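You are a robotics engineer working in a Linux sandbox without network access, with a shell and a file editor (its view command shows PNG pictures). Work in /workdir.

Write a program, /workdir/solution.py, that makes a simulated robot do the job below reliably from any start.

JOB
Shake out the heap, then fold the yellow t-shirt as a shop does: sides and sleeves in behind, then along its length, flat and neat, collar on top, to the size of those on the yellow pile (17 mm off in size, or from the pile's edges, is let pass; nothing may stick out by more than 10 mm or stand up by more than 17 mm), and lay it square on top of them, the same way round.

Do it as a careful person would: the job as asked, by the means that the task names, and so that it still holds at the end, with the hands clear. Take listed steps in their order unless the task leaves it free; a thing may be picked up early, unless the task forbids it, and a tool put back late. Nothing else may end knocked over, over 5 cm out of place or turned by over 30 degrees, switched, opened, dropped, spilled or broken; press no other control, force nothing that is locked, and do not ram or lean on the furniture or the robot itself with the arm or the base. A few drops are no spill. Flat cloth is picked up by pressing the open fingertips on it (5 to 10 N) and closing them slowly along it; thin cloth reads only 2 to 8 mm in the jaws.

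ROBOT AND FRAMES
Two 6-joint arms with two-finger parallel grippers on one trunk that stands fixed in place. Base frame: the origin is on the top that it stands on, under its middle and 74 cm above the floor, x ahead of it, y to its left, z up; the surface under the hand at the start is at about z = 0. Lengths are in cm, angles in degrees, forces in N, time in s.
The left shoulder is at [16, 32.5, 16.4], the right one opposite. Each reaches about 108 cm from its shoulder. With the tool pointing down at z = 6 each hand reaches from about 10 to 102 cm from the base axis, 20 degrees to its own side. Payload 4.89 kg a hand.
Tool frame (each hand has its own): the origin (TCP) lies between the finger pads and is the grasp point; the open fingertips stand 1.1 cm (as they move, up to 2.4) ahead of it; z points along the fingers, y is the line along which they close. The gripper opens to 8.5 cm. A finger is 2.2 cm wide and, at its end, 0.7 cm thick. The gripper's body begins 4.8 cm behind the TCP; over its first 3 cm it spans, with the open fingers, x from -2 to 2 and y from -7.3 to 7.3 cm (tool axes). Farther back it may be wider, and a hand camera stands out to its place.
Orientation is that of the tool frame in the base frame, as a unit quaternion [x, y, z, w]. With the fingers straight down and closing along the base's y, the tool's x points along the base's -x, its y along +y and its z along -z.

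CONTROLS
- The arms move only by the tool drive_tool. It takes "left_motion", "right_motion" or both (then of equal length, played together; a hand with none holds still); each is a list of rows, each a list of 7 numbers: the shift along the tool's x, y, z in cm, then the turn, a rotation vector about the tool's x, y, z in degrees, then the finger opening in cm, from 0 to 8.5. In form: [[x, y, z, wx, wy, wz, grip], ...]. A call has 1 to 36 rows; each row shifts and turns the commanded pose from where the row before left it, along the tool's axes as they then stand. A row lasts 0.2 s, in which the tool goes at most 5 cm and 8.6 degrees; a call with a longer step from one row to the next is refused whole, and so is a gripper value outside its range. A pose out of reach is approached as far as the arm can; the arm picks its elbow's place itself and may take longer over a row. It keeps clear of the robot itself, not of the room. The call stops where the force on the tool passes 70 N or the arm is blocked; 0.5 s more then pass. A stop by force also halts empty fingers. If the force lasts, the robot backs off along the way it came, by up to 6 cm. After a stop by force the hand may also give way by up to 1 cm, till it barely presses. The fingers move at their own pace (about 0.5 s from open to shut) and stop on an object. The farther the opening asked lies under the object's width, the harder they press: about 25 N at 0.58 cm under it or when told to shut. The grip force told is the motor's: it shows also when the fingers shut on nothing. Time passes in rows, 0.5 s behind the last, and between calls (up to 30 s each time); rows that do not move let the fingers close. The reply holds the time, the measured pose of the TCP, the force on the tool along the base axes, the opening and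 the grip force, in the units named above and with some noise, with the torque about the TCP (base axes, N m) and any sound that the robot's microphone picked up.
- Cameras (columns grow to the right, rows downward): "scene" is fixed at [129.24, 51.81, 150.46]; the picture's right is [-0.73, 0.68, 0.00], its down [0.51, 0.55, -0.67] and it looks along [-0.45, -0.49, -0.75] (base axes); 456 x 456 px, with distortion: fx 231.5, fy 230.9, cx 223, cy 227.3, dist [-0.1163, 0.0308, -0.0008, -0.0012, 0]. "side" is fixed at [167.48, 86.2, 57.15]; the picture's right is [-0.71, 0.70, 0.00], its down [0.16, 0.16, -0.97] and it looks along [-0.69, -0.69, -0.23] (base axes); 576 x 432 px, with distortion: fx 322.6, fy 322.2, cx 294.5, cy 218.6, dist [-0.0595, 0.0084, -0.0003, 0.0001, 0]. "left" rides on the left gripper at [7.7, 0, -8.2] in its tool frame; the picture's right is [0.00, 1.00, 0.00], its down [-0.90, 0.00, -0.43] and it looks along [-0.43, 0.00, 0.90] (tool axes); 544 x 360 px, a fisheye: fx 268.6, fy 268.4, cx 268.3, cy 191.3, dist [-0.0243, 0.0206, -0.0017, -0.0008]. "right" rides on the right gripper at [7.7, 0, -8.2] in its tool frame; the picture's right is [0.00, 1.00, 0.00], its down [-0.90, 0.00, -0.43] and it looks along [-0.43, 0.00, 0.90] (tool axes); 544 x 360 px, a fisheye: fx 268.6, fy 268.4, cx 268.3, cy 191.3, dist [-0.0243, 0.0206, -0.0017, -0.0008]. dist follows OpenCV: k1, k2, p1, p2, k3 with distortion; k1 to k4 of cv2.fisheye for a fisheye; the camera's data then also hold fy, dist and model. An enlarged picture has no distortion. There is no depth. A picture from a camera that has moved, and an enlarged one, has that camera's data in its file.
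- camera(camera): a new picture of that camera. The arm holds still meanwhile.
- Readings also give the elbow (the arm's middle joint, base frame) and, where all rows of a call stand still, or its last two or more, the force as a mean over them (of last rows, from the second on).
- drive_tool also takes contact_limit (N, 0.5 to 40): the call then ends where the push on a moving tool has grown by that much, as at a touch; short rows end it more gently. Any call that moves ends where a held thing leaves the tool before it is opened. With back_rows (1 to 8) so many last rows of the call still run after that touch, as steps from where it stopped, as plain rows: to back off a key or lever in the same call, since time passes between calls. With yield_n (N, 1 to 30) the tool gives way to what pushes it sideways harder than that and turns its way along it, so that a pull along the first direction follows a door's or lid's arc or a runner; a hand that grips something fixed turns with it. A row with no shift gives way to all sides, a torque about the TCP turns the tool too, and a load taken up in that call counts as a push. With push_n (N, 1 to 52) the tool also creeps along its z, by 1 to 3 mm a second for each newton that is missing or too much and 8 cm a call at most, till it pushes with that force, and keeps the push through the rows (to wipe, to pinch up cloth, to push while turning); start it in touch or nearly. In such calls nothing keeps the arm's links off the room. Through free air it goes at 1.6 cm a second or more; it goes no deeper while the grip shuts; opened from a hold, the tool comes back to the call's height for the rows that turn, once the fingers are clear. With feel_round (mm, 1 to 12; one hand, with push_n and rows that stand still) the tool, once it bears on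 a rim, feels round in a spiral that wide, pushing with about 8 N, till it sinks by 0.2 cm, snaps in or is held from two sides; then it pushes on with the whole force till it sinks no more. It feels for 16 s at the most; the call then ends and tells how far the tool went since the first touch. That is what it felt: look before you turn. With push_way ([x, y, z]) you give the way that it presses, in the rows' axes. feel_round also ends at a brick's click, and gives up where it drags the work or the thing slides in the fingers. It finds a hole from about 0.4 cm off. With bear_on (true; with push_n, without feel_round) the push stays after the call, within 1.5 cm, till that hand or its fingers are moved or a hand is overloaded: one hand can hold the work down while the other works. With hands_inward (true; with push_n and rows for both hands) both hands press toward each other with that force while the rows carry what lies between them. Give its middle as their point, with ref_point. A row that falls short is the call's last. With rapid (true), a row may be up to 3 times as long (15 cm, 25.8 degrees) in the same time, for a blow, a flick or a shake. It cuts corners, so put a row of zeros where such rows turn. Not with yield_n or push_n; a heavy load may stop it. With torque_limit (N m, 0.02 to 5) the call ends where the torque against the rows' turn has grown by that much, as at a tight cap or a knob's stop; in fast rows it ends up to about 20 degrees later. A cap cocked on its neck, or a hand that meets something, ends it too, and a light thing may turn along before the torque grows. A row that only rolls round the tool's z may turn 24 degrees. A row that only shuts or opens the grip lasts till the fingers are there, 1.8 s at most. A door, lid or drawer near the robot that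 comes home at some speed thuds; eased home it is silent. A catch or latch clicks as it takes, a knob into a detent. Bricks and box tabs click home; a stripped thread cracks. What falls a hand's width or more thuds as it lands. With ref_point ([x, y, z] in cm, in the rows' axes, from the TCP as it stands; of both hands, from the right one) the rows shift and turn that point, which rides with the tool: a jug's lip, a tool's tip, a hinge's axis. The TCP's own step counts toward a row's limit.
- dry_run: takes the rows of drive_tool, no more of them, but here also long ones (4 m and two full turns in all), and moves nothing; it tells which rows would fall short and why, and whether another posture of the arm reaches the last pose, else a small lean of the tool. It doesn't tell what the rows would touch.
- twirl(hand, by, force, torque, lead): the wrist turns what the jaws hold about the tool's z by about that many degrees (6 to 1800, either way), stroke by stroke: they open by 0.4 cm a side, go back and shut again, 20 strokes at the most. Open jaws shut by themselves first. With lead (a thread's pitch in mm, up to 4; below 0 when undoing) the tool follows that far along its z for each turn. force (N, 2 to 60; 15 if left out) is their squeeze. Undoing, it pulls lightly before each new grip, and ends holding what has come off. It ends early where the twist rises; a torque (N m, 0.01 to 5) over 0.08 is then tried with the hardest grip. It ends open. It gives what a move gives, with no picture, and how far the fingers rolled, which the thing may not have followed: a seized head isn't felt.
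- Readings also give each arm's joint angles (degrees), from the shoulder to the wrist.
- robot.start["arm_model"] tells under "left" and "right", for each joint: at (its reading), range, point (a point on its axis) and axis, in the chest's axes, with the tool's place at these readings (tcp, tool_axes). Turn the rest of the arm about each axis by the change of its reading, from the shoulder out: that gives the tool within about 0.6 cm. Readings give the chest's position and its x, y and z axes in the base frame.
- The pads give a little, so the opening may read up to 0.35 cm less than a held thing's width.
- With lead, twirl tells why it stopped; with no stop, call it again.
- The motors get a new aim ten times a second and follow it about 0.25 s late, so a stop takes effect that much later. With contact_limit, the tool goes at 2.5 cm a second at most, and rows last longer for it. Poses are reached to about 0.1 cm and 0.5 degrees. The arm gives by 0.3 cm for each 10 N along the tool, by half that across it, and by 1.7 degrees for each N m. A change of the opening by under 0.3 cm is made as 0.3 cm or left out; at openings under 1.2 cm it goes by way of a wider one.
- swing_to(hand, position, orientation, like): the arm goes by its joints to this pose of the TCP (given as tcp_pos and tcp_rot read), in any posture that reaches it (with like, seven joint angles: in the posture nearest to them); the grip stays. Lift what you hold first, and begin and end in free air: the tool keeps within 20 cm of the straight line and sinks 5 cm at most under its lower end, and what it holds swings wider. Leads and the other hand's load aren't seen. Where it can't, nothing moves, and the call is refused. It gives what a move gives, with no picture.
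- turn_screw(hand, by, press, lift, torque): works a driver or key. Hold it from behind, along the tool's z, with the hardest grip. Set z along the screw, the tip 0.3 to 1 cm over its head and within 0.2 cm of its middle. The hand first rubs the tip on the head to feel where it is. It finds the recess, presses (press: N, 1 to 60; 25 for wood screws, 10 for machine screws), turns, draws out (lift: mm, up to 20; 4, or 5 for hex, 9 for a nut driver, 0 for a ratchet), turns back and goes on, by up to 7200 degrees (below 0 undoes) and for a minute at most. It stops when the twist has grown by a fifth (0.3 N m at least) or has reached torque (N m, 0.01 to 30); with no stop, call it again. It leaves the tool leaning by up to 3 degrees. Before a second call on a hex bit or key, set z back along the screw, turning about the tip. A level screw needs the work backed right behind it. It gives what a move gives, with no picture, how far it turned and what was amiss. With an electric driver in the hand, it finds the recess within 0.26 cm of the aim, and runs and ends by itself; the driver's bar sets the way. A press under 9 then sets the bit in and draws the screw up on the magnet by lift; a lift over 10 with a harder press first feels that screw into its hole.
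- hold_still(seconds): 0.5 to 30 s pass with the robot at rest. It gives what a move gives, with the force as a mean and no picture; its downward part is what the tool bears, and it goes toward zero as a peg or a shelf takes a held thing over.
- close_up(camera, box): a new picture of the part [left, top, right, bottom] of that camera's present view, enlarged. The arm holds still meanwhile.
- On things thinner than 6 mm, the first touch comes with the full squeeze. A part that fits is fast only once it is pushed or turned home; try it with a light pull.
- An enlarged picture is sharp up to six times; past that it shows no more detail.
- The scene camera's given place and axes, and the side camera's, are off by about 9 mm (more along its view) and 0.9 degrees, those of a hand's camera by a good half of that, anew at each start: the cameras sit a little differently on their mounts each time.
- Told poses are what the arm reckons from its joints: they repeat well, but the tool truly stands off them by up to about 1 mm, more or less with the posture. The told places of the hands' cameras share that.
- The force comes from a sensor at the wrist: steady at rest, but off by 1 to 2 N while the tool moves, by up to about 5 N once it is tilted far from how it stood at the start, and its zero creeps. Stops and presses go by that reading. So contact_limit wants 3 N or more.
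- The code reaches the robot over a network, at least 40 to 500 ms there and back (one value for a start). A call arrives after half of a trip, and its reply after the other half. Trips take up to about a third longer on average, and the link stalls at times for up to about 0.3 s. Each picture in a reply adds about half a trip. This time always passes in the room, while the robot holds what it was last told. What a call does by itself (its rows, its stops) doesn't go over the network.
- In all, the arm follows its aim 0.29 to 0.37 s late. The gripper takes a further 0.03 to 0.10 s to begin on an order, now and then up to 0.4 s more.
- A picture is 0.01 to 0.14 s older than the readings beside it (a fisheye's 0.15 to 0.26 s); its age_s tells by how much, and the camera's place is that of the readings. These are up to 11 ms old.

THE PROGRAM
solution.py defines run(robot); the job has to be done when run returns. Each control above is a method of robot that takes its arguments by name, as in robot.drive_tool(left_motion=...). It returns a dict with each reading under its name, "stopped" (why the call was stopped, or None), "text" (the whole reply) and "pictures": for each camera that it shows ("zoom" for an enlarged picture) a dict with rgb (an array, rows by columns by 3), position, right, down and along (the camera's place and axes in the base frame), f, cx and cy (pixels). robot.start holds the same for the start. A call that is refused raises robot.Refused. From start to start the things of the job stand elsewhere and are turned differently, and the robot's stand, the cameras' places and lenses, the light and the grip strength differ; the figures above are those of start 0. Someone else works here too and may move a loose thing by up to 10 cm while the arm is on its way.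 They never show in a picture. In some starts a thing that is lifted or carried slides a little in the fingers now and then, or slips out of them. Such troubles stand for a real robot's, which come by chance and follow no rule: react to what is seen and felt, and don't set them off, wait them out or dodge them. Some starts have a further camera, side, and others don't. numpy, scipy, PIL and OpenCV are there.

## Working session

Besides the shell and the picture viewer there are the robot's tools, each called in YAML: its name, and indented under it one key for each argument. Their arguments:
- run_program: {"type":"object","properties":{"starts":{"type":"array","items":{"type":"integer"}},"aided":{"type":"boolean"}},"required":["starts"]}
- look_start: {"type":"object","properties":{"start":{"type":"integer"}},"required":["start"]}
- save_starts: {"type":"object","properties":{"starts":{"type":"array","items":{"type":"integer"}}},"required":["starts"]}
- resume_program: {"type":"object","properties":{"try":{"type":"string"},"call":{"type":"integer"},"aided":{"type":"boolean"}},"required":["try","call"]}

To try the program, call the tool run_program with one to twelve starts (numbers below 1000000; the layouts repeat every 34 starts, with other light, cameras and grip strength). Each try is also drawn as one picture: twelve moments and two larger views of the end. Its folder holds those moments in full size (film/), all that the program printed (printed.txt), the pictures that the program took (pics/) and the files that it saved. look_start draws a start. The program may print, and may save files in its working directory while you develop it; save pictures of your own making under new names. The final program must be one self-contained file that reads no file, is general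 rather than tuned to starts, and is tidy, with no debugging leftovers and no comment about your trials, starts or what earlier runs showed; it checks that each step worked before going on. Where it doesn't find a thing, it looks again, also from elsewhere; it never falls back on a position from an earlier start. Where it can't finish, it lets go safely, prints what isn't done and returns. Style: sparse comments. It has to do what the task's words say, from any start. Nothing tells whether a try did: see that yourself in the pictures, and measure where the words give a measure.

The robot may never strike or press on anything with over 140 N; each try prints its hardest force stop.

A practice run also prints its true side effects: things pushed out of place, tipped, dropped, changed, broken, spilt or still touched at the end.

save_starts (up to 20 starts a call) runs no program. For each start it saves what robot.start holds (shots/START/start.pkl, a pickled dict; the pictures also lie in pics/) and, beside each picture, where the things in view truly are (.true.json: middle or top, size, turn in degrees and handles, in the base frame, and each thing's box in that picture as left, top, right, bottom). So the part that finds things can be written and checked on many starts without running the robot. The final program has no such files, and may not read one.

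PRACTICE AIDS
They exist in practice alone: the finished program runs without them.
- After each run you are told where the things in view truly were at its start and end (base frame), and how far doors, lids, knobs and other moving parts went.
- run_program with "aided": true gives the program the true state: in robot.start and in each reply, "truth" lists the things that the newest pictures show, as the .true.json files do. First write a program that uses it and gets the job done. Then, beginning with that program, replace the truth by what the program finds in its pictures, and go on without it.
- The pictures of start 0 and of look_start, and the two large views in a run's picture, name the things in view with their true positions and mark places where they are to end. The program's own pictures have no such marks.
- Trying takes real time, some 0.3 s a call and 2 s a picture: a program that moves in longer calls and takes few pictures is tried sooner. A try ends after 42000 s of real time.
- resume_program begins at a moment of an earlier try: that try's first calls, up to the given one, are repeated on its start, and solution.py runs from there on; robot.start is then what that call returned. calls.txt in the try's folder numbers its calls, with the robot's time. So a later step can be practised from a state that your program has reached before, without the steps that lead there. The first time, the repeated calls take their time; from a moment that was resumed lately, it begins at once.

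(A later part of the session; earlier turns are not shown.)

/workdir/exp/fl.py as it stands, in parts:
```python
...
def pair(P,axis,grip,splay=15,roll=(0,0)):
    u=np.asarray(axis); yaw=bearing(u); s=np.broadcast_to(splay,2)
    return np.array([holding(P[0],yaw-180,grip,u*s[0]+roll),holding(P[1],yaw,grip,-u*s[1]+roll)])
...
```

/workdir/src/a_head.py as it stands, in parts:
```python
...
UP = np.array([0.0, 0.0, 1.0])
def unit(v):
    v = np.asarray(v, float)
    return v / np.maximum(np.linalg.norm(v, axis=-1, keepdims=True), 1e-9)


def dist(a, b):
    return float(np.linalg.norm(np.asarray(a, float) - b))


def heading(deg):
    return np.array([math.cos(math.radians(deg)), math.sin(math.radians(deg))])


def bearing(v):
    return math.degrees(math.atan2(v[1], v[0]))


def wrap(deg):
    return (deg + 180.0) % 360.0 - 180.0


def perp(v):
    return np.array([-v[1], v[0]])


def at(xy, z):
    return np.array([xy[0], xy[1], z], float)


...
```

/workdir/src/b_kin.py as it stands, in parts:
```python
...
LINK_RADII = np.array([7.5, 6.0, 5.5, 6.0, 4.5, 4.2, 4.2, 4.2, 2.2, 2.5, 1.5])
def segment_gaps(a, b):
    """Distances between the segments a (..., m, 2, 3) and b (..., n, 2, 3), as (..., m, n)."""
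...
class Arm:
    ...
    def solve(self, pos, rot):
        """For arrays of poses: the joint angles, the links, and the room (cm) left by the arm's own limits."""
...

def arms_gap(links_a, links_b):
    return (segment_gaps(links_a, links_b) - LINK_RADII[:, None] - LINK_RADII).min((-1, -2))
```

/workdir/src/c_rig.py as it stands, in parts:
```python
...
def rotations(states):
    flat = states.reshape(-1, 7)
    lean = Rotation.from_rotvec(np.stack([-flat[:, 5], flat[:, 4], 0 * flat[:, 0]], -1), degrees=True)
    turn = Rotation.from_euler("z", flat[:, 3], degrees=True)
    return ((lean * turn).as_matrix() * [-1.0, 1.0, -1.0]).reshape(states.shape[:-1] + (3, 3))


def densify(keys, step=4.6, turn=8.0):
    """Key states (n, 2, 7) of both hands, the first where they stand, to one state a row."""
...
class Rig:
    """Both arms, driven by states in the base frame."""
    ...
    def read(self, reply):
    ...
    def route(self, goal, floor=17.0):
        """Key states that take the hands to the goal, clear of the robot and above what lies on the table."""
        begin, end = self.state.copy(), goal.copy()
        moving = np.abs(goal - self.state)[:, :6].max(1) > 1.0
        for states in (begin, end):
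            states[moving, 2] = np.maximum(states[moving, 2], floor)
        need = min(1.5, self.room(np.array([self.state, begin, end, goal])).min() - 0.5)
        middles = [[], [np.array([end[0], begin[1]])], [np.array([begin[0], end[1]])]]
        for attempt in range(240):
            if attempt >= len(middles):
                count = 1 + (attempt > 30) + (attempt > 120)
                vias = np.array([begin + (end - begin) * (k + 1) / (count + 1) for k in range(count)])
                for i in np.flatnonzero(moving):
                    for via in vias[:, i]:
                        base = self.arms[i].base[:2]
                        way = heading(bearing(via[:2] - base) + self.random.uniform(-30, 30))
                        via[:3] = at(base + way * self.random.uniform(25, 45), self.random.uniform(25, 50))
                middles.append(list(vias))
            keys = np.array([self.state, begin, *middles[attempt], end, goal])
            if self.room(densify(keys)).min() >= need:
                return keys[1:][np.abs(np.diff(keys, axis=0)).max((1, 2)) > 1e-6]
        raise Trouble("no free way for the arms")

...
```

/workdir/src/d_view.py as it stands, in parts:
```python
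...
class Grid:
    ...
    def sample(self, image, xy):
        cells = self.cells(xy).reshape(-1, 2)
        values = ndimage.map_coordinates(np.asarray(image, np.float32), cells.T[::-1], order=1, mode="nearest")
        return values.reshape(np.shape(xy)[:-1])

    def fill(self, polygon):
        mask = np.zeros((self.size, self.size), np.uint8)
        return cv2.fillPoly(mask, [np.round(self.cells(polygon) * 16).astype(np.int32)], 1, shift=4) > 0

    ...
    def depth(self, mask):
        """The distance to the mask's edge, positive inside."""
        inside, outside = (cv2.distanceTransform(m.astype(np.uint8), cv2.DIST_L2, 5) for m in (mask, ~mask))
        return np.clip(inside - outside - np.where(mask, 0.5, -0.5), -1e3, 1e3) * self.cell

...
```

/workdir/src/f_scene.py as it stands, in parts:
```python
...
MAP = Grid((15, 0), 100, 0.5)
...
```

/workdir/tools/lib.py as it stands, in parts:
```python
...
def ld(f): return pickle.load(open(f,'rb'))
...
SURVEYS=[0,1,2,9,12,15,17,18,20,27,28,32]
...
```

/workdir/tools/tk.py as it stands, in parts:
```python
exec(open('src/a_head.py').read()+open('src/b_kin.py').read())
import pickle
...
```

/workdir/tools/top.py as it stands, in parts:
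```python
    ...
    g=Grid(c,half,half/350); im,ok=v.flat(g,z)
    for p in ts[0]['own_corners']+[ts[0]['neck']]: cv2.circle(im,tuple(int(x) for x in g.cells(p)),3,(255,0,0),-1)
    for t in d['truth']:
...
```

View /workdir/view/g.png

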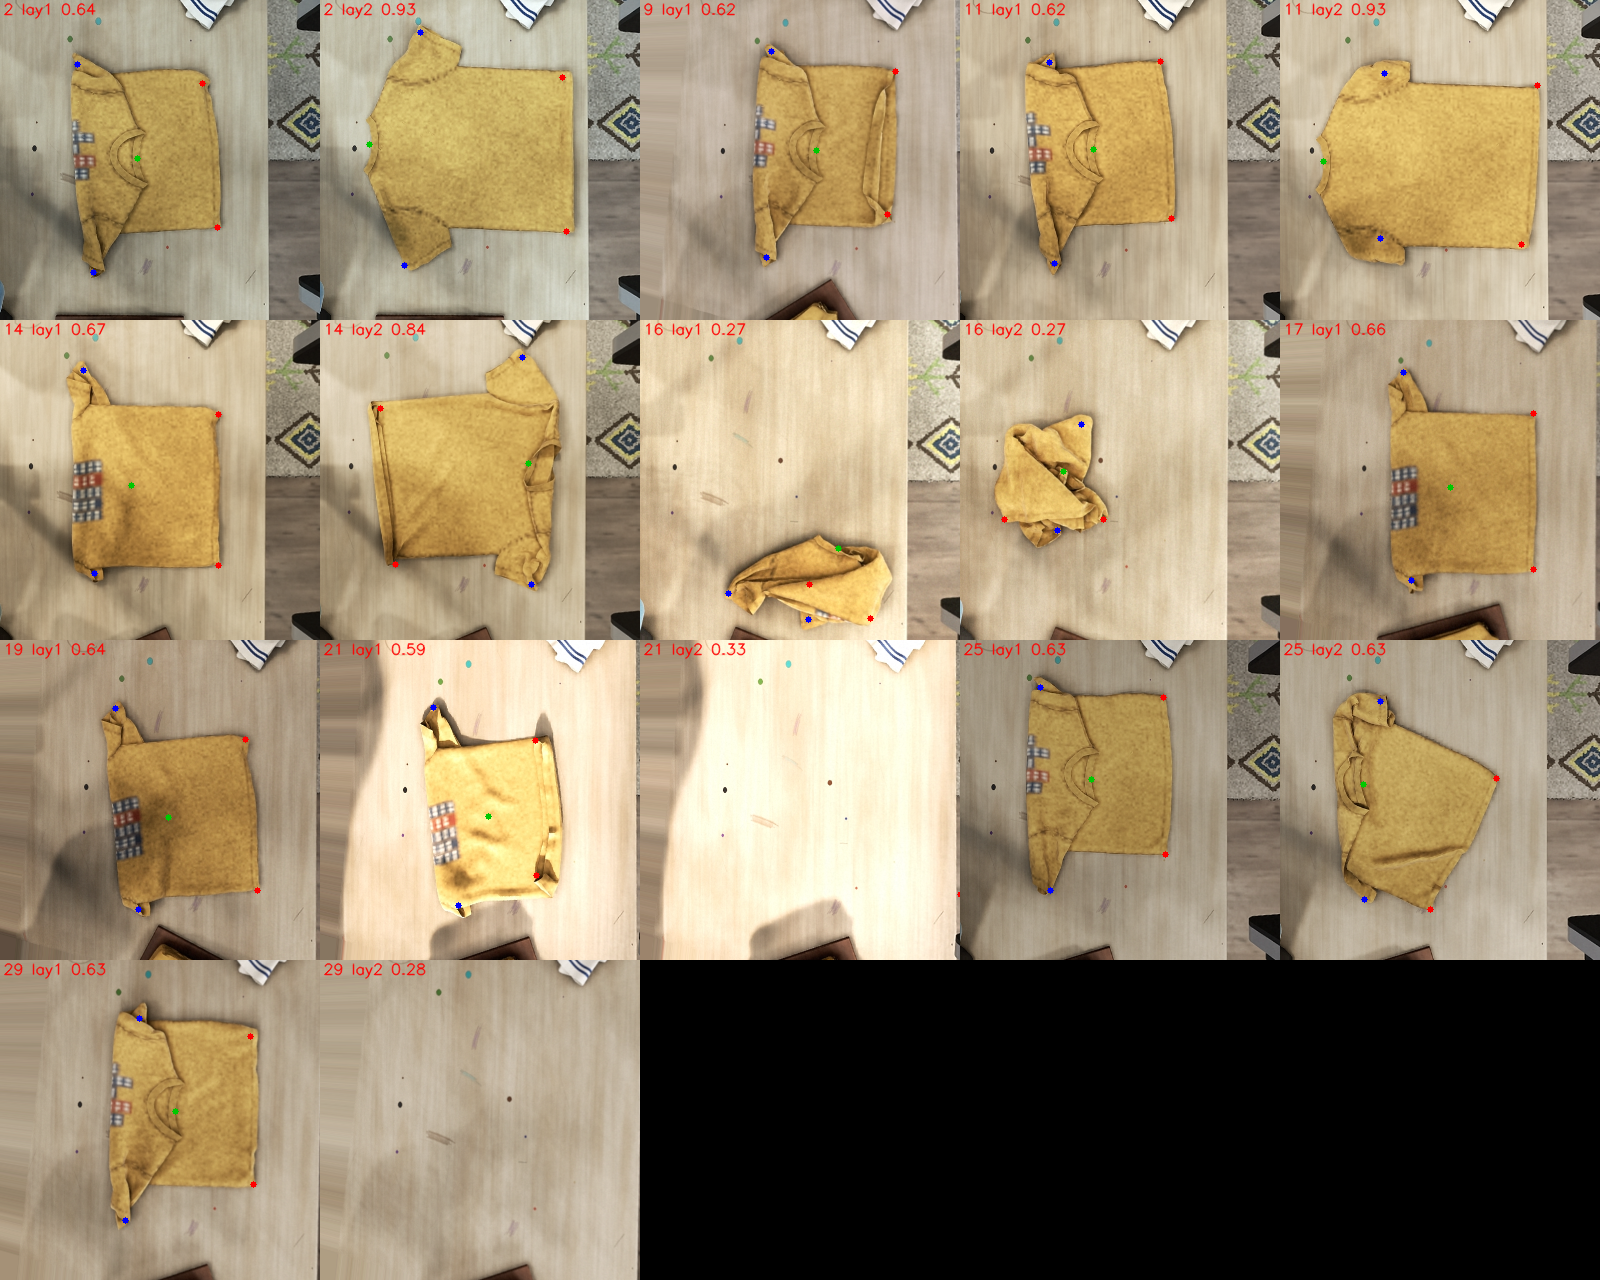

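```bash
cd /workdir && python3 - <<'E'
s=open('src/b_kin.py').read()
s=s.replace('''def arms_gap(links_a, links_b):
    return (segment_gaps(links_a, links_b) - LINK_RADII[:, None] - LINK_RADII).min((-1, -2))
''','''def arms_gap(links_a, links_b):
    return (segment_gaps(links_a, links_b) - LINK_RADII[:, None] - LINK_RADII).min((-1, -2))


def arms_gaps(links_a, links_b, far=8.0):
    """The gap for each of one arm's postures with each of the other's; wide gaps are not worked out."""
    means = [links.mean(0) for links in (links_a, links_b)]
    spread = [np.linalg.norm(links - mean, axis=-1).max((0, 2)) + LINK_RADII for links, mean in zip((links_a, links_b), means)]
    m, n = np.nonzero(segment_gaps(*means) - spread[0][:, None] - spread[1] < far)
    gaps = segment_gaps(links_a[:, None, m, None].astype(np.float32), links_b[None, :, n, None].astype(np.float32))
    return (gaps[..., 0, 0] - LINK_RADII[m] - LINK_RADII[n]).min(-1, initial=far)
''')
open('src/b_kin.py','w').write(s)
s=open('src/c_rig.py').read()
s=s.replace("need = min(1.5, self.room","need = min(3.5, self.room").replace(".min() - 0.5)",".min() - 0.3)")
open('src/c_rig.py','w').write(s)
E
cat > src/e_hands.py <<'E'


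# ---------------------------------------------------------------- planning for two hands that hold cloth

REACH = 2.4
LEANS = np.array([(a, b) for a in range(-75, 76, 15) for b in range(-75, 76, 15) if math.hypot(a, b) < 80], float)
NUDGES = np.array(list(itertools.product((-10, -5, 0, 5, 10), repeat=2)), float)
FLIPS = (0, 180)
ANY_TWIST = tuple(range(0, 360, 30))


def finger_reach(opening):
    return math.sqrt(32.66 - (opening / 2 - 0.6) ** 2) - 3.3


def fingertips(states):
    return states[..., :3] + REACH * rotations(states)[..., 2]


def strain(room):
    return 0.15 * np.maximum(0, 6.5 - room) ** 2 + 40 * np.maximum(0, 3.3 - room)


class Path:
    """Marks for both hands: states whose places are the fingertips' and whose leans are only wished for."""

    def __init__(self):
        self.marks, self.stages, self.weights = [], [], []

    def add(self, stage, tips, angle, grip=0.0, roll=(0.0, 0.0), weight=0.25):
        """The hands face each other along the angle, which points from the right one to the left."""
        splay = 12 * heading(angle)
        mark = np.array([[*tips[0], angle - 180, *(roll + splay), grip], [*tips[1], angle, *(roll - splay), grip]])
        last = self.marks[-1] if self.marks else mark
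        count = math.ceil(max(np.linalg.norm(mark[:, :3] - last[:, :3], axis=1).max() / 11, 1))
        self.marks += [last + (mark - last) * (k + 1) / count for k in range(count)]
        self.stages += [stage] * count
        self.weights += [0.25] * (count - 1) + [weight]

    def hold(self, stage, centre, z, angle, gap, **options):
        reach = gap / 2 * heading(angle)
        self.add(stage, [at(centre + reach, z), at(centre - reach, z)], angle, **options)

    def carry(self, stage, centre, z, angle, gap):
        """Goes to that hold, turning the line between the hands on the way."""
        left, right = self.marks[-1][:, :3]
        begun = self.marks[-1][1, 3]
        begin = np.array([*(left + right) / 2, begun + wrap(bearing(left - right) - begun), dist(left, right)])
        change = np.array([*centre, z, angle, gap]) - begin
        count = math.ceil(max(np.linalg.norm(change[:3]) + abs(change[3]) * gap / 115, abs(change[3]) / 2, 1) / 11)
        for share in np.arange(1, count + 1) / count:
            x, y, height, turn, apart = begin + change * [share, share, math.sqrt(share), share, share]
            self.hold(stage, np.array([x, y]), height, turn, apart)


class Plan:
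    def __init__(self, cost, states=None, stages=(), twists=None):
        self.cost, self.states, self.stages, self.twists = cost, states, np.array(stages), twists

    def __getitem__(self, stage):
        return self.states[self.stages == stage].copy()


NO_PLAN = Plan(np.inf)


def cheapest_way(own, moves, pairs):
    """One choice a mark for each hand, at the least sum of their own, moving and shared costs."""
    if not pairs:
        return [np.array(x) for x in zip(*(cheapest_chain(own[i], moves[i]) for i in (0, 1)))]
    total, steps = own[0][0][:, None] + own[1][0] + pairs.get(0, 0), []
    for k in range(1, len(own[0])):
        first = total[:, None, :] + moves[0][k - 1][:, :, None]
        second = first.min(0)[:, :, None] + moves[1][k - 1][None]
        steps.append((first.argmin(0), second.argmin(1)))
        total = second.min(1) + own[0][k][:, None] + own[1][k] + pairs.get(k, 0)
    chain = [np.unravel_index(total.argmin(), total.shape)]
    for first, second in steps[::-1]:
        right = second[chain[-1]]
        chain.append((first[chain[-1][0], right], right))
    return np.array([total.min()]), np.array(chain[::-1]).T


def cheapest_chain(own, moves):
    total, steps = own[0], []
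    for cost, move in zip(own[1:], moves):
        steps.append((total[:, None] + move).argmin(0))
        total = (total[:, None] + move).min(0) + cost
    chain = [total.argmin()]
    for step in steps[::-1]:
        chain.append(step[chain[-1]])
    return total.min(), chain[::-1]


class Planner:
    """Leans and turns the hands along a path so that the arms keep clear of the robot and of the scene."""

    def __init__(self, rig, scene):
        self.rig, self.scene = rig, scene

    def options(self, i, path, twist, leans):
        """States, links, costs and costs of moving on, for leans (marks, n, 2) along and across the hand's yaw."""
        marks = np.array(path.marks)
        states = np.repeat(marks[:, i, None], leans.shape[1], axis=1)
        states[..., 3] += twist
        yaw = np.radians(states[..., 3:4])
        states[..., 4:6] = leans * np.cos(yaw) + leans[..., ::-1] * [-1, 1] * np.sin(yaw)
        rots = rotations(states)
        states[..., :3] -= REACH * rots[..., 2]
        _, links, room = self.rig.arms[i].solve(states[..., :3], rots)
        cost = strain(np.minimum(room, self.scene.headroom(links) + 2.5))
        cost += np.array(path.weights)[:, None] * ((states[..., 4:6] - marks[:, i, None, 4:6]) ** 2).sum(-1) / 900
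        cost += 1e3 * (np.isin(path.stages, ("above", "pinch"))[:, None] & (leans[..., 1] != 0))
        tops = np.stack([marks[:, 0, :3], marks[:, :, :3].mean(1), marks[:, 1, :3]], 1)
        curtain = segment_gaps(links[:, :, :4], np.stack([tops, tops * [1, 1, 0]], 2)[:, None]) - LINK_RADII[:4, None]
        cost += 0.1 * np.maximum(0, 3 - curtain.min((-1, -2))) ** 2
        jumps = np.linalg.norm(leans[:-1, :, None] - leans[1:, None], axis=-1)
        moves = (jumps / 40) ** 2 + 1e3 * (jumps > 22)
        return states, links, cost, moves

    def together(self, sides, bound):
        pairs = {}
        while True:
            costs, chain = cheapest_way([side[2] for side in sides], [side[3] for side in sides], pairs)
            if costs.sum() >= bound:
                return np.inf, chain
            links = [side[1][np.arange(len(picks)), picks] for side, picks in zip(sides, chain)]
            tight = [k for k in np.flatnonzero(arms_gap(*links) < 6) if k not in pairs]
            if not tight:
                return costs.sum(), chain
            pairs.update({k: strain(arms_gaps(sides[0][1][k], sides[1][1][k])) for k in tight})

    def fit(self, path, twists=(FLIPS, FLIPS), bound=150.0):
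        coarse = np.broadcast_to(LEANS, (len(path.marks), *LEANS.shape))
        choices = []
        for i in (0, 1):
            sides = [self.options(i, path, twist, coarse) for twist in twists[i]]
            extra = [0.5 * abs(math.sin(math.radians(twist))) + 0.3 * (abs(wrap(twist)) > 90) for twist in twists[i]]
            choices.append([(cheapest_chain(*side[2:])[0] + more, more, twist, side) for side, more, twist in zip(sides, extra, twists[i])])
        best = NO_PLAN
        for left, right in sorted(itertools.product(*choices), key=lambda pair: pair[0][0] + pair[1][0])[:6]:
            limit = 1.5 * min(bound, best.cost) + 5
            if left[0] + right[0] > limit:
                break
            cost, chain = self.together([left[3], right[3]], limit)
            if cost < limit:
                sides = [self.options(i, path, side[2], LEANS[chain[i]][:, None] + NUDGES) for i, side in enumerate((left, right))]
                cost, chain = self.together(sides, min(bound, best.cost) - left[1] - right[1])
                states = np.stack([side[0][np.arange(len(picks)), picks] for side, picks in zip(sides, chain)], 1)
                if cost < np.inf and self.rig.room(densify(states)).min() > 2.8:
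                    best = Plan(cost + left[1] + right[1], states, path.stages, ((left[2],), (right[2],)))
        return best
E
cat >> src/f_scene.py <<'E'


class Box:
    """A level rectangle with a front: the pile's top, whose collar lies along `way`."""

    def __init__(self, centre, way, length, width, top):
        self.centre, self.way, self.length, self.width, self.top = centre, way, length, width, top

    def corners(self, margin=0.0):
        signs = np.array([(1, 1), (-1, 1), (-1, -1), (1, -1)])
        return self.centre + signs * [self.length / 2 + margin, self.width / 2 + margin] @ [self.way, perp(self.way)]


class Scene:
    """The table and what has to be left alone on it."""

    def __init__(self, rig, table, others):
        self.table, self.others = table, others
        self.feet = [(arm.base[:2], 8.5) for arm in rig.arms] + [(np.zeros(2), 6.0)]
        self.set_pile(None)

    def set_pile(self, pile):
        self.pile = pile
        things = [(mask, 10.0) for mask in self.others]
        if pile:
            things.append((MAP.fill(pile.corners(1.5)), pile.top))
        free = self.table.copy()
        self.height = np.zeros(free.shape, np.float32)
        for mask, top in things:
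            free &= ~mask
            self.height = np.maximum(self.height, np.clip(top + 1.5 * (MAP.depth(mask) + 1.5), 0, top))
        for centre, radius in self.feet:
            free &= np.linalg.norm(MAP.points()[..., :2] - centre, axis=-1) > radius
        self.free = MAP.depth(free)

    def headroom(self, links):
        ends = links[..., 4:10, :, :]
        return (ends[..., 2] - LINK_RADII[4:10, None] - MAP.sample(self.height, ends[..., :2])).min((-1, -2))
E
cat > src/g_paths.py <<'E'


# ---------------------------------------------------------------- the shirt and the ways it is handled

# Shirt coordinates: u runs from the collar to the hem, v across.
LENGTH, HALF_WIDTH = 41.5, 16.0
HALF_OUTLINE = [(0, 5.4), (4.3, 14.3), (9.5, 24.5), (17.7, 19.8), (17.2, HALF_WIDTH), (LENGTH, HALF_WIDTH)]
OUTLINE = np.array(HALF_OUTLINE + [(u, -v) for u, v in HALF_OUTLINE[::-1]])
SLEEVE_GRIP, HEM_GRIP, SHOULDER_U = np.array([10.0, 23.0]), np.array([39.7, 14.9]), 2.6
SLEEVE_SPAN, HEM_SPAN, YOKE_DROP = 43.0, 30.0, 29.0


class Frame:
    """Shirt coordinates laid on the table."""

    def __init__(self, origin, angle):
        self.origin, self.angle = np.asarray(origin, float), angle
        self.axes = np.array([heading(angle), heading(angle + 90)])

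    def xy(self, uv):
        return self.origin + np.asarray(uv, float) @ self.axes

    def uv(self, xy):
        return (np.asarray(xy, float) - self.origin) @ self.axes.T


def hand_line(angle):
    """The bearing from the right hand to the left, counted so that turning between two of them never crosses the arms."""
    return 90 + wrap(angle - 90)


def pinch_path(points, z, angle, opening):
    path = Path()
    path.add("above", [at(point, z + 7) for point in points], angle, opening)
    path.add("pinch", [at(point, z) for point in points], angle, weight=1.5)
    return path


def leave(path, way, opening, wipe):
    tips, angle = path.marks[-1][:, :3], path.marks[-1][1, 3]
    roll = path.marks[-1][:, 4:6].mean(0)
    path.add("open", tips + 0.1 * UP, angle, opening, roll)
    path.add("wipe", tips + wipe, angle, opening, roll)
    path.add("rise", tips + wipe + at(way, 5), angle, opening, roll)


def lay_keys(path, end, angle, side, gap, drop):
    """Shakes cloth that hangs by `drop` and lays it out along the angle; the left hand is on that side of the way."""
    way, line = heading(angle), hand_line(angle + 90 * side)
    top = end - (drop + 5) * way, drop + 4
    path.hold("stretch", *top, line, gap)
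    path.hold("shake", top[0], top[1] - 10, line, gap)
    path.hold("shake", *top, line, gap)
    for back, z in LAY(drop):
        path.hold("lay", end - back * way, z, line, gap)
    path.weights[-1] = 1.0
    leave(path, way, 3.0, at(1.5 * way, 1.0))
    return path


def LAY(drop):
    return (drop - 3, drop - 4), (drop - 15, drop - 12), (7, 4.5), (0, 1.0)


def spread_path(points, opening, end, angle, side, gap, drop):
    line = hand_line(bearing(points[0] - points[1]))
    path = pinch_path(points, 0.0, line, opening)
    path.add("lift", [at(point, 6) for point in points], line)
    slack = min(max(dist(*points) - 1, 24), gap - 2)
    path.carry("lift", end - (drop + 5) * heading(angle), drop + 4, hand_line(angle + 90 * side), slack)
    return lay_keys(path, end, angle, side, gap, drop)


def side_fold_path(frame, grips, crease, order):
    """Takes the sleeve and the hem corner (u, v) over the crease; with order 1 the left hand has the hem."""
    grips, opening, side = np.array(grips)[::-order], 2.5, np.sign(crease)
    line, inward = hand_line(frame.angle + 90 - 90 * order), -side * frame.axes[1]
    path = pinch_path(frame.xy(grips), 0.0, line, opening)
    radius = np.abs(grips[:, 1] - crease) - opening / 2
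    feet = frame.xy(np.c_[grips[:, 0], [crease, crease]])
    for turn in (30, 60, 90, 120, 150, 180):
        across, up = heading(turn)
        heights = 0.5 + 0.9 * radius * up + turn / 180
        path.add("fold", np.c_[feet - np.outer(radius * across, inward), heights], line, roll=inward * turn / 5)
    path.weights[-1] = 1.0
    leave(path, inward, 2.5, at(1.5 * inward, 1.0))
    return path


def place_path(frame, grips, z, length, pile, side):
    """Lifts the strip by its shoulders (u, v) and lays it on the pile: the hem first, then the collar over it."""
    grips = np.array(grips)[::side]
    points, gap = frame.xy(grips), dist(*grips) - 0.3
    line, last_line = hand_line(frame.angle + 90 * side), hand_line(bearing(pile.way) + 90 * side)
    path = pinch_path(points, z, line, 3.5)
    hang = length - SHOULDER_U + 1.2
    middle = grips.mean(0)
    for along, height in ((2.5, 5), (11, 19), (19, 32), (24, hang + z + 1)):
        path.hold("lift", frame.xy(middle + [along, 0]), z + height - z * (height > 35), line, gap)
    collar = pile.centre + pile.way * (pile.length / 2 - 0.3)
    crease = pile.length - 0.6
    hem = 2 * crease + 0.2 - length
    touch = hem + 3.4
    path.carry("lift", collar - touch * pile.way, pile.top + hang + 1.5, last_line, gap)
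    for back, height, roll in ((touch, hang - 1.5, 0), (touch + 5, hang - 5, 0), (touch + 11, hang - 11, 0),
                               (crease + 1, crease - 1.0, 0), (crease - 4, crease - 3.5, 5), (crease - 10.5, crease - 7.5, 15),
                               (6.3, 8.5, 25), (SHOULDER_U + 0.2, 1.8, 35)):
        path.hold("lay", collar - back * pile.way, pile.top + height, last_line, gap, roll=roll * pile.way)
    path.weights[-1] = 1.5
    leave(path, pile.way, 1.6, at(3.5 * pile.way, 0.1))
    return path
E
cat > tools/scn.py <<'E'
exec(open('/workdir/tools/lib.py').read())
TB=ld('/tmp/TB.pkl');TH=ld('/tmp/TH.pkl')
def truth(s):
    T={}
    for f in glob.glob(f'/workdir/shots/{s}/pics/*.true.json'):
        for t in json.load(open(f))['things']:
            if t['name']=='yellow t-shirt': T['shirt']=t
            if t['name']=='folded yellow t-shirt' and t['centre'][2]>3: T['pile']=t
    return T
def scene_of(s):
    T=truth(s); st=ld(f'/workdir/shots/{s}/start.pkl')
    class R: start=st
    rig=Rig(R); c=np.array(T['shirt']['centre'][:2])
    k=min(SURVEYS,key=lambda k:dist(truth(k)['shirt']['centre'][:2],c))
    sc=Scene(rig,MAP.fill(TB[k]),TH[k][1]); p=T['pile']
    sc.set_pile(Box(np.array(p['centre'][:2]),heading(p['yaw']+90),22.9,18.9,5.0))
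    return rig,sc,T
def show(pl,rig):
    if pl.states is None: return 'none'
    L=pl.states[...,4:6]; n=np.linalg.norm(L,axis=-1)
    return 'cost %.1f tw %s pinch %s max %s end %s room %.1f'%(pl.cost,[t[0] for t in pl.twists],L[1].round().tolist(),n.max(0).round(),L[-4].round().tolist(),rig.room(densify(pl.states)).min())
E
cat > /tmp/t.py <<'E'
exec(open('/workdir/tools/scn.py').read())
for s in range(34):
    try: rig,sc,T=scene_of(s)
    except KeyError as e: print(s,'missing',e); continue
    P=Planner(rig,sc); oc=np.array(T['shirt']['own_corners'])[2:,:2]; c=oc.mean(0); oc=np.array([p+unit(c-p)*0.5 for p in oc])
    t=time.time(); out=[]
    for o in (1,-1):
        pts=oc[::o]; line=hand_line(bearing(pts[0]-pts[1])); p=pinch_path(pts,0,line,3)
        out.append(P.fit(p,(ANY_TWIST,ANY_TWIST)))
    b=min(out,key=lambda p:p.cost); print(s,'heap',oc.round().tolist(),[round(p.cost,1) for p in out],b.twists,None if b.states is None else b.states[1,:,4:6].round().tolist(),'%.1fs'%(time.time()-t))
    for side in (1,-1):
        t=time.time(); p=place_path(Frame((20,0),90-90*side),[(2.6,7.7),(2.6,-7.7)],0,42,sc.pile,side); k=p.stages.index('lay')-1
        p.marks,p.stages,p.weights=p.marks[k:],p.stages[k:],p.weights[k:]
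        pl=P.fit(p)
        if pl.states is not None: print('    pile',sc.pile.centre,round(bearing(sc.pile.way)),side,show(pl,rig),'%.1fs'%(time.time()-t))
E
python3 /tmp/t.py
```

```text
0 heap [[9.0, 8.0], [14.0, 27.0]] [np.float64(14.0), inf] ((150,), (90,)) [[7.0, 7.0], [48.0, -12.0]] 2.4s
    pile [33.2 38.7] 129 1 cost 45.4 tw [0, 0] pinch [[-11.0, -34.0], [5.0, -54.0]] max [54. 65.] end [[-1.0, -39.0], [18.0, -30.0]] room 3.2 4.5s
    pile [33.2 38.7] 129 -1 cost 24.7 tw [0, 180] pinch [[16.0, -12.0], [-10.0, -27.0]] max [39. 35.] end [[28.0, -3.0], [16.0, -19.0]] room 4.2 3.8s
1 heap [[14.0, 28.0], [9.0, 9.0]] [inf, np.float64(15.5)] ((150,), (90,)) [[7.0, 7.0], [48.0, -13.0]] 2.4s
    pile [41.6 32.8] 166 1 cost 22.5 tw [0, 0] pinch [[-34.0, -12.0], [33.0, -55.0]] max [51. 64.] end [[-33.0, -28.0], [2.0, -11.0]] room 4.3 4.2s
    pile [41.6 32.8] 166 -1 cost 7.6 tw [0, 0] pinch [[2.0, 10.0], [-10.0, -18.0]] max [20. 22.] end [[-6.0, -4.0], [-18.0, -11.0]] room 4.0 2.5s
2 heap [[39.0, -19.0], [30.0, -3.0]] [np.float64(1.6), np.float64(0.0)] ((0,), (0,)) [[-5.0, 9.0], [5.0, -9.0]] 1.2s
    pile [ 33.4 -47.1] 0 1 cost 3.1 tw [0, 0] pinch [[-0.0, 40.0], [5.0, -10.0]] max [45. 36.] end [[30.0, 25.0], [35.0, -10.0]] room 5.8 1.7s
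3 heap [[14.0, 28.0], [9.0, 9.0]] [inf, np.float64(11.4)] ((150,), (90,)) [[7.0, 7.0], [53.0, -14.0]] 2.3s
    pile [34.2 44.1] 123 1 cost 44.8 tw [0, 0] pinch [[-5.0, -39.0], [6.0, -74.0]] max [72. 76.] end [[9.0, 41.0], [9.0, -42.0]] room 3.3 4.0s
    pile [34.2 44.1] 123 -1 cost 24.1 tw [0, 180] pinch [[-10.0, 6.0], [2.0, -40.0]] max [46. 52.] end [[7.0, 35.0], [29.0, -17.0]] room 3.9 3.5s
4 heap [[14.0, 28.0], [9.0, 9.0]] [inf, np.float64(39.0)] ((150,), (90,)) [[4.0, 4.0], [34.0, -9.0]] 2.3s
    pile [34.4 38.4] 150 1 cost 44.3 tw [0, 180] pinch [[-31.0, -34.0], [34.0, -60.0]] max [54. 74.] end [[-11.0, -40.0], [10.0, -23.0]] room 3.6 4.1s
    pile [34.4 38.4] 150 -1 cost 30.7 tw [0, 0] pinch [[2.0, 4.0], [-13.0, -22.0]] max [35. 52.] end [[10.0, -12.0], [35.0, -9.0]] room 3.6 2.6s
5 heap [[14.0, 28.0], [9.0, 9.0]] [inf, np.float64(12.2)] ((150,), (90,)) [[7.0, 7.0], [53.0, -14.0]] 2.4s
6 heap [[14.0, 28.0], [9.0, 9.0]] [inf, np.float64(11.4)] ((150,), (90,)) [[7.0, 7.0], [53.0, -14.0]] 2.4s
    pile [34.6 43.2] 121 1 cost 51.8 tw [0, 180] pinch [[-0.0, 29.0], [15.0, -73.0]] max [64. 76.] end [[-0.0, 58.0], [12.0, -39.0]] room 3.3 4.2s
    pile [34.6 43.2] 121 -1 cost 22.8 tw [0, 180] pinch [[-3.0, 15.0], [8.0, -42.0]] max [46. 47.] end [[9.0, 34.0], [28.0, -18.0]] room 4.3 3.7s
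7 heap [[14.0, 28.0], [9.0, 9.0]] [inf, np.float64(11.4)] ((150,), (90,)) [[7.0, 7.0], [53.0, -14.0]] 2.3s
    pile [41.6 36.9] 123 1 cost 27.1 tw [0, 0] pinch [[-14.0, -15.0], [5.0, -62.0]] max [27. 65.] end [[-4.0, -3.0], [1.0, -29.0]] room 4.1 3.9s
    pile [41.6 36.9] 123 -1 cost 12.0 tw [180, 180] pinch [[9.0, 23.0], [-10.0, -30.0]] max [50. 35.] end [[-1.0, 47.0], [8.0, -13.0]] room 4.8 3.2s
8 heap [[14.0, 28.0], [9.0, 9.0]] [np.float64(33.2), np.float64(26.9)] ((150,), (90,)) [[4.0, 4.0], [39.0, -10.0]] 2.3s
    pile [39.8 30.9] 169 1 cost 19.1 tw [0, 0] pinch [[-42.0, -7.0], [27.0, -46.0]] max [57. 57.] end [[-36.0, -29.0], [4.0, -6.0]] room 5.2 4.2s
    pile [39.8 30.9] 169 -1 cost 7.9 tw [0, 0] pinch [[3.0, 15.0], [-8.0, -14.0]] max [25. 38.] end [[-11.0, 22.0], [-21.0, -31.0]] room 4.0 2.4s
9 heap [[49.0, -19.0], [40.0, -3.0]] [np.float64(1.4), np.float64(0.0)] ((0,), (0,)) [[-5.0, 9.0], [5.0, -9.0]] 1.2s
    pile [ 42.3 -44.8] 32 1 cost 1.5 tw [0, 0] pinch [[-14.0, 32.0], [10.0, -6.0]] max [40. 36.] end [[22.0, 31.0], [35.0, 10.0]] room 5.7 0.3s
10 heap [[14.0, 28.0], [9.0, 9.0]] [inf, np.float64(12.4)] ((150,), (90,)) [[7.0, 7.0], [53.0, -14.0]] 2.4s
    pile [42.1 32.1] 137 1 cost 26.0 tw [0, 180] pinch [[-31.0, -19.0], [27.0, -59.0]] max [47. 70.] end [[-20.0, -29.0], [-3.0, -11.0]] room 4.0 4.2s
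    pile [42.1 32.1] 137 -1 cost 11.6 tw [0, 0] pinch [[10.0, 11.0], [-10.0, -18.0]] max [18. 27.] end [[10.0, 11.0], [4.0, -3.0]] room 3.8 3.2s
11 heap [[39.0, -19.0], [30.0, -3.0]] [np.float64(1.6), np.float64(0.0)] ((0,), (0,)) [[-5.0, 9.0], [5.0, -9.0]] 1.2s
    pile [ 34.  -49.7] 5 1 cost 3.3 tw [180, 0] pinch [[-13.0, 39.0], [6.0, -10.0]] max [46. 36.] end [[28.0, 28.0], [36.0, -7.0]] room 6.0 1.8s
12 heap [[-6.0, 19.0], [13.0, 14.0]] [np.float64(0.4), inf] ((30,), (0,)) [[-14.0, -4.0], [10.0, -2.0]] 1.8s
    pile [22.3 -8. ] 41 1 cost 0.7 tw [0, 0] pinch [[-3.0, 11.0], [7.0, -8.0]] max [36. 36.] end [[20.0, 31.0], [33.0, 15.0]] room 6.0 1.1s
    pile [22.3 -8. ] 41 -1 cost 3.4 tw [180, 0] pinch [[18.0, 2.0], [-24.0, 5.0]] max [47. 25.] end [[44.0, 18.0], [5.0, 17.0]] room 5.9 3.4s
13 heap [[14.0, 28.0], [9.0, 9.0]] [inf, np.float64(15.7)] ((150,), (90,)) [[7.0, 7.0], [48.0, -12.0]] 2.4s
    pile [34.6 38. ] 121 1 cost 38.3 tw [0, 0] pinch [[-1.0, -18.0], [11.0, -57.0]] max [57. 60.] end [[20.0, 35.0], [25.0, -32.0]] room 3.4 4.3s
    pile [34.6 38. ] 121 -1 cost 20.6 tw [180, 180] pinch [[15.0, 15.0], [-3.0, -43.0]] max [49. 43.] end [[20.0, 35.0], [23.0, -9.0]] room 3.6 3.9s
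14 heap [[30.0, -3.0], [39.0, -19.0]] [np.float64(0.0), np.float64(1.5)] ((0,), (0,)) [[-5.0, 9.0], [5.0, -9.0]] 1.2s
    pile [ 35.7 -50.1] 24 1 cost 3.4 tw [0, 0] pinch [[-7.0, 41.0], [9.0, -7.0]] max [45. 36.] end [[26.0, 28.0], [36.0, 5.0]] room 5.2 1.0s
15 heap [[-6.0, 19.0], [13.0, 14.0]] [np.float64(0.4), inf] ((30,), (0,)) [[-14.0, -4.0], [10.0, -2.0]] 1.3s
    pile [ 28.2 -13.3] 38 1 cost 0.4 tw [0, 0] pinch [[-6.0, 8.0], [6.0, -8.0]] max [36. 36.] end [[21.0, 29.0], [34.0, 14.0]] room 9.1 0.1s
    pile [ 28.2 -13.3] 38 -1 cost 3.0 tw [180, 0] pinch [[16.0, 12.0], [-23.0, 14.0]] max [47. 32.] end [[41.0, 13.0], [6.0, 17.0]] room 6.2 3.2s
16 heap [[39.0, -19.0], [30.0, -3.0]] [np.float64(1.6), np.float64(0.0)] ((0,), (0,)) [[-5.0, 9.0], [5.0, -9.0]] 1.3s
    pile [ 37.  -49.7] -21 1 cost 8.9 tw [0, 0] pinch [[-12.0, 53.0], [-4.0, -9.0]] max [57. 36.] end [[14.0, 37.0], [29.0, -22.0]] room 5.7 1.1s
17 heap [[40.0, -3.0], [49.0, -19.0]] [np.float64(0.1), np.float64(1.5)] ((0,), (0,)) [[-5.0, 9.0], [3.0, -4.0]] 1.3s
    pile [ 44.5 -43.7] 16 1 cost 1.5 tw [0, 0] pinch [[-19.0, 31.0], [3.0, -10.0]] max [41. 36.] end [[23.0, 27.0], [36.0, 0.0]] room 5.9 1.2s
18 heap [[14.0, 28.0], [9.0, 9.0]] [inf, np.float64(27.0)] ((150,), (90,)) [[4.0, 4.0], [39.0, -10.0]] 2.5s
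    pile [41.3 35.6] 152 1 cost 41.5 tw [0, 180] pinch [[-41.0, -24.0], [37.0, -59.0]] max [54. 72.] end [[-26.0, -37.0], [-3.0, -16.0]] room 3.4 2.2s
    pile [41.3 35.6] 152 -1 cost 11.9 tw [0, 0] pinch [[5.0, 9.0], [-12.0, -22.0]] max [14. 32.] end [[-2.0, 7.0], [9.0, -5.0]] room 4.1 1.0s
19 heap [[40.0, -3.0], [49.0, -19.0]] [np.float64(0.0), np.float64(1.5)] ((0,), (0,)) [[-5.0, 9.0], [5.0, -9.0]] 1.1s
    pile [ 47.6 -46.6] -27 1 cost 15.0 tw [0, 0] pinch [[-22.0, 56.0], [-5.0, -9.0]] max [64. 36.] end [[5.0, 42.0], [27.0, -25.0]] room 4.4 0.4s
20 heap [[6.0, 21.0], [-12.0, 26.0]] [inf, np.float64(0.2)] ((0,), (0,)) [[-19.0, 5.0], [10.0, -2.0]] 1.2s
    pile [17.5 -7.4] 45 1 cost 1.5 tw [0, 0] pinch [[-4.0, 11.0], [11.0, -11.0]] max [36. 36.] end [[18.0, 32.0], [32.0, 18.0]] room 5.6 1.8s
    pile [17.5 -7.4] 45 -1 cost 4.9 tw [180, 0] pinch [[21.0, 0.0], [-14.0, -0.0]] max [54. 22.] end [[46.0, 25.0], [7.0, 21.0]] room 5.3 3.2s
21 heap [[40.0, -3.0], [49.0, -19.0]] [np.float64(0.0), np.float64(1.5)] ((0,), (0,)) [[-5.0, 9.0], [5.0, -9.0]] 1.1s
    pile [ 42.7 -46.8] 19 1 cost 1.8 tw [0, 0] pinch [[-13.0, 38.0], [3.0, -9.0]] max [45. 36.] end [[22.0, 29.0], [36.0, 2.0]] room 6.1 0.4s
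22 heap [[14.0, 28.0], [9.0, 9.0]] [inf, np.float64(11.4)] ((150,), (90,)) [[7.0, 7.0], [53.0, -14.0]] 2.5s
    pile [35.5 41.9] 139 1 cost 53.8 tw [0, 0] pinch [[-22.0, -41.0], [12.0, -70.0]] max [53. 71.] end [[-4.0, -50.0], [13.0, -31.0]] room 3.3 4.6s
    pile [35.5 41.9] 139 -1 cost 27.7 tw [0, 180] pinch [[18.0, -2.0], [-5.0, -36.0]] max [34. 68.] end [[18.0, -2.0], [12.0, -17.0]] room 3.4 4.3s
23 heap [[14.0, 28.0], [9.0, 9.0]] [inf, np.float64(11.4)] ((150,), (90,)) [[7.0, 7.0], [53.0, -14.0]] 2.5s
    pile [38.8 36.9] 123 1 cost 29.8 tw [0, 0] pinch [[-16.0, -22.0], [-1.0, -54.0]] max [27. 63.] end [[1.0, -11.0], [8.0, -31.0]] room 3.9 4.5s
    pile [38.8 36.9] 123 -1 cost 14.6 tw [180, 180] pinch [[11.0, 19.0], [-7.0, -35.0]] max [49. 35.] end [[2.0, 43.0], [12.0, -10.0]] room 3.5 4.0s
24 heap [[14.0, 28.0], [9.0, 9.0]] [inf, np.float64(11.4)] ((150,), (90,)) [[7.0, 7.0], [53.0, -14.0]] 2.5s
    pile [38.3 40.6] 110 1 cost 25.0 tw [0, 0] pinch [[-2.0, 5.0], [-3.0, -65.0]] max [52. 67.] end [[0.0, 43.0], [-6.0, -29.0]] room 3.9 4.3s
    pile [38.3 40.6] 110 -1 cost 16.7 tw [180, 0] pinch [[6.0, -3.0], [-13.0, -37.0]] max [29. 43.] end [[18.0, 23.0], [16.0, -15.0]] room 4.3 3.9s
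25 heap [[39.0, -19.0], [30.0, -3.0]] [np.float64(1.6), np.float64(0.0)] ((0,), (0,)) [[-5.0, 9.0], [5.0, -9.0]] 1.3s
    pile [ 30.7 -48.8] 18 1 cost 4.6 tw [0, 0] pinch [[-1.0, 36.0], [8.0, -8.0]] max [51. 36.] end [[29.0, 25.0], [36.0, 1.0]] room 5.1 1.3s
26 heap [[14.0, 28.0], [9.0, 9.0]] [inf, np.float64(24.8)] ((150,), (90,)) [[7.0, 7.0], [48.0, -13.0]] 2.6s
    pile [41.9 32.4] 160 -1 cost 9.7 tw [180, 0] pinch [[3.0, 9.0], [-12.0, -17.0]] max [21. 36.] end [[-6.0, -3.0], [-16.0, -15.0]] room 4.1 2.6s
27 heap [[14.0, 28.0], [9.0, 9.0]] [inf, np.float64(11.4)] ((150,), (90,)) [[7.0, 7.0], [53.0, -14.0]] 2.7s
    pile [41.7 33.2] 103 1 cost 15.4 tw [0, 0] pinch [[-10.0, -2.0], [-9.0, -48.0]] max [47. 54.] end [[2.0, 36.0], [-6.0, -17.0]] room 5.0 4.6s
    pile [41.7 33.2] 103 -1 cost 8.8 tw [180, 0] pinch [[5.0, 1.0], [-20.0, -25.0]] max [35. 35.] end [[14.0, 29.0], [6.0, -4.0]] room 4.5 3.6s
28 missing 'pile'
29 heap [[49.0, -19.0], [40.0, -3.0]] [np.float64(1.4), np.float64(0.0)] ((0,), (0,)) [[-5.0, 9.0], [5.0, -9.0]] 1.3s
    pile [ 43.1 -48. ] 20 1 cost 2.1 tw [0, 0] pinch [[-15.0, 42.0], [3.0, -9.0]] max [45. 36.] end [[21.0, 29.0], [36.0, 3.0]] room 6.0 0.7s
30 heap [[14.0, 28.0], [9.0, 9.0]] [inf, np.float64(11.4)] ((150,), (90,)) [[7.0, 7.0], [53.0, -14.0]] 2.6s
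    pile [43.6 34.8] 126 1 cost 25.2 tw [0, 0] pinch [[-19.0, -8.0], [5.0, -58.0]] max [22. 61.] end [[-7.0, 1.0], [-0.0, -25.0]] room 4.9 4.5s
    pile [43.6 34.8] 126 -1 cost 10.1 tw [180, 180] pinch [[13.0, 16.0], [-18.0, -26.0]] max [50. 32.] end [[-3.0, 47.0], [2.0, -11.0]] room 4.7 3.4s
31 heap [[9.0, 8.0], [14.0, 27.0]] [np.float64(11.8), inf] ((150,), (90,)) [[7.0, 7.0], [53.0, -13.0]] 2.7s
    pile [34.5 43. ] 132 1 cost 87.6 tw [180, 0] pinch [[-16.0, -42.0], [10.0, -71.0]] max [58. 75.] end [[5.0, -43.0], [23.0, -40.0]] room 3.1 4.8s
    pile [34.5 43. ] 132 -1 cost 25.2 tw [180, 180] pinch [[15.0, 13.0], [5.0, -43.0]] max [45. 47.] end [[19.0, 31.0], [28.0, -16.0]] room 3.6 4.5s
32 missing 'pile'
33 heap [[14.0, 28.0], [9.0, 9.0]] [inf, np.float64(38.6)] ((150,), (90,)) [[4.0, 4.0], [34.0, -9.0]] 2.6s
    pile [39.1 31.7] 158 1 cost 30.5 tw [0, 180] pinch [[-41.0, -21.0], [38.0, -53.0]] max [53. 65.] end [[-27.0, -27.0], [3.0, -7.0]] room 3.3 4.5s
    pile [39.1 31.7] 158 -1 cost 13.8 tw [180, 0] pinch [[4.0, 9.0], [-6.0, -14.0]] max [22. 42.] end [[1.0, -11.0], [-17.0, -15.0]] room 3.5 2.8s
```

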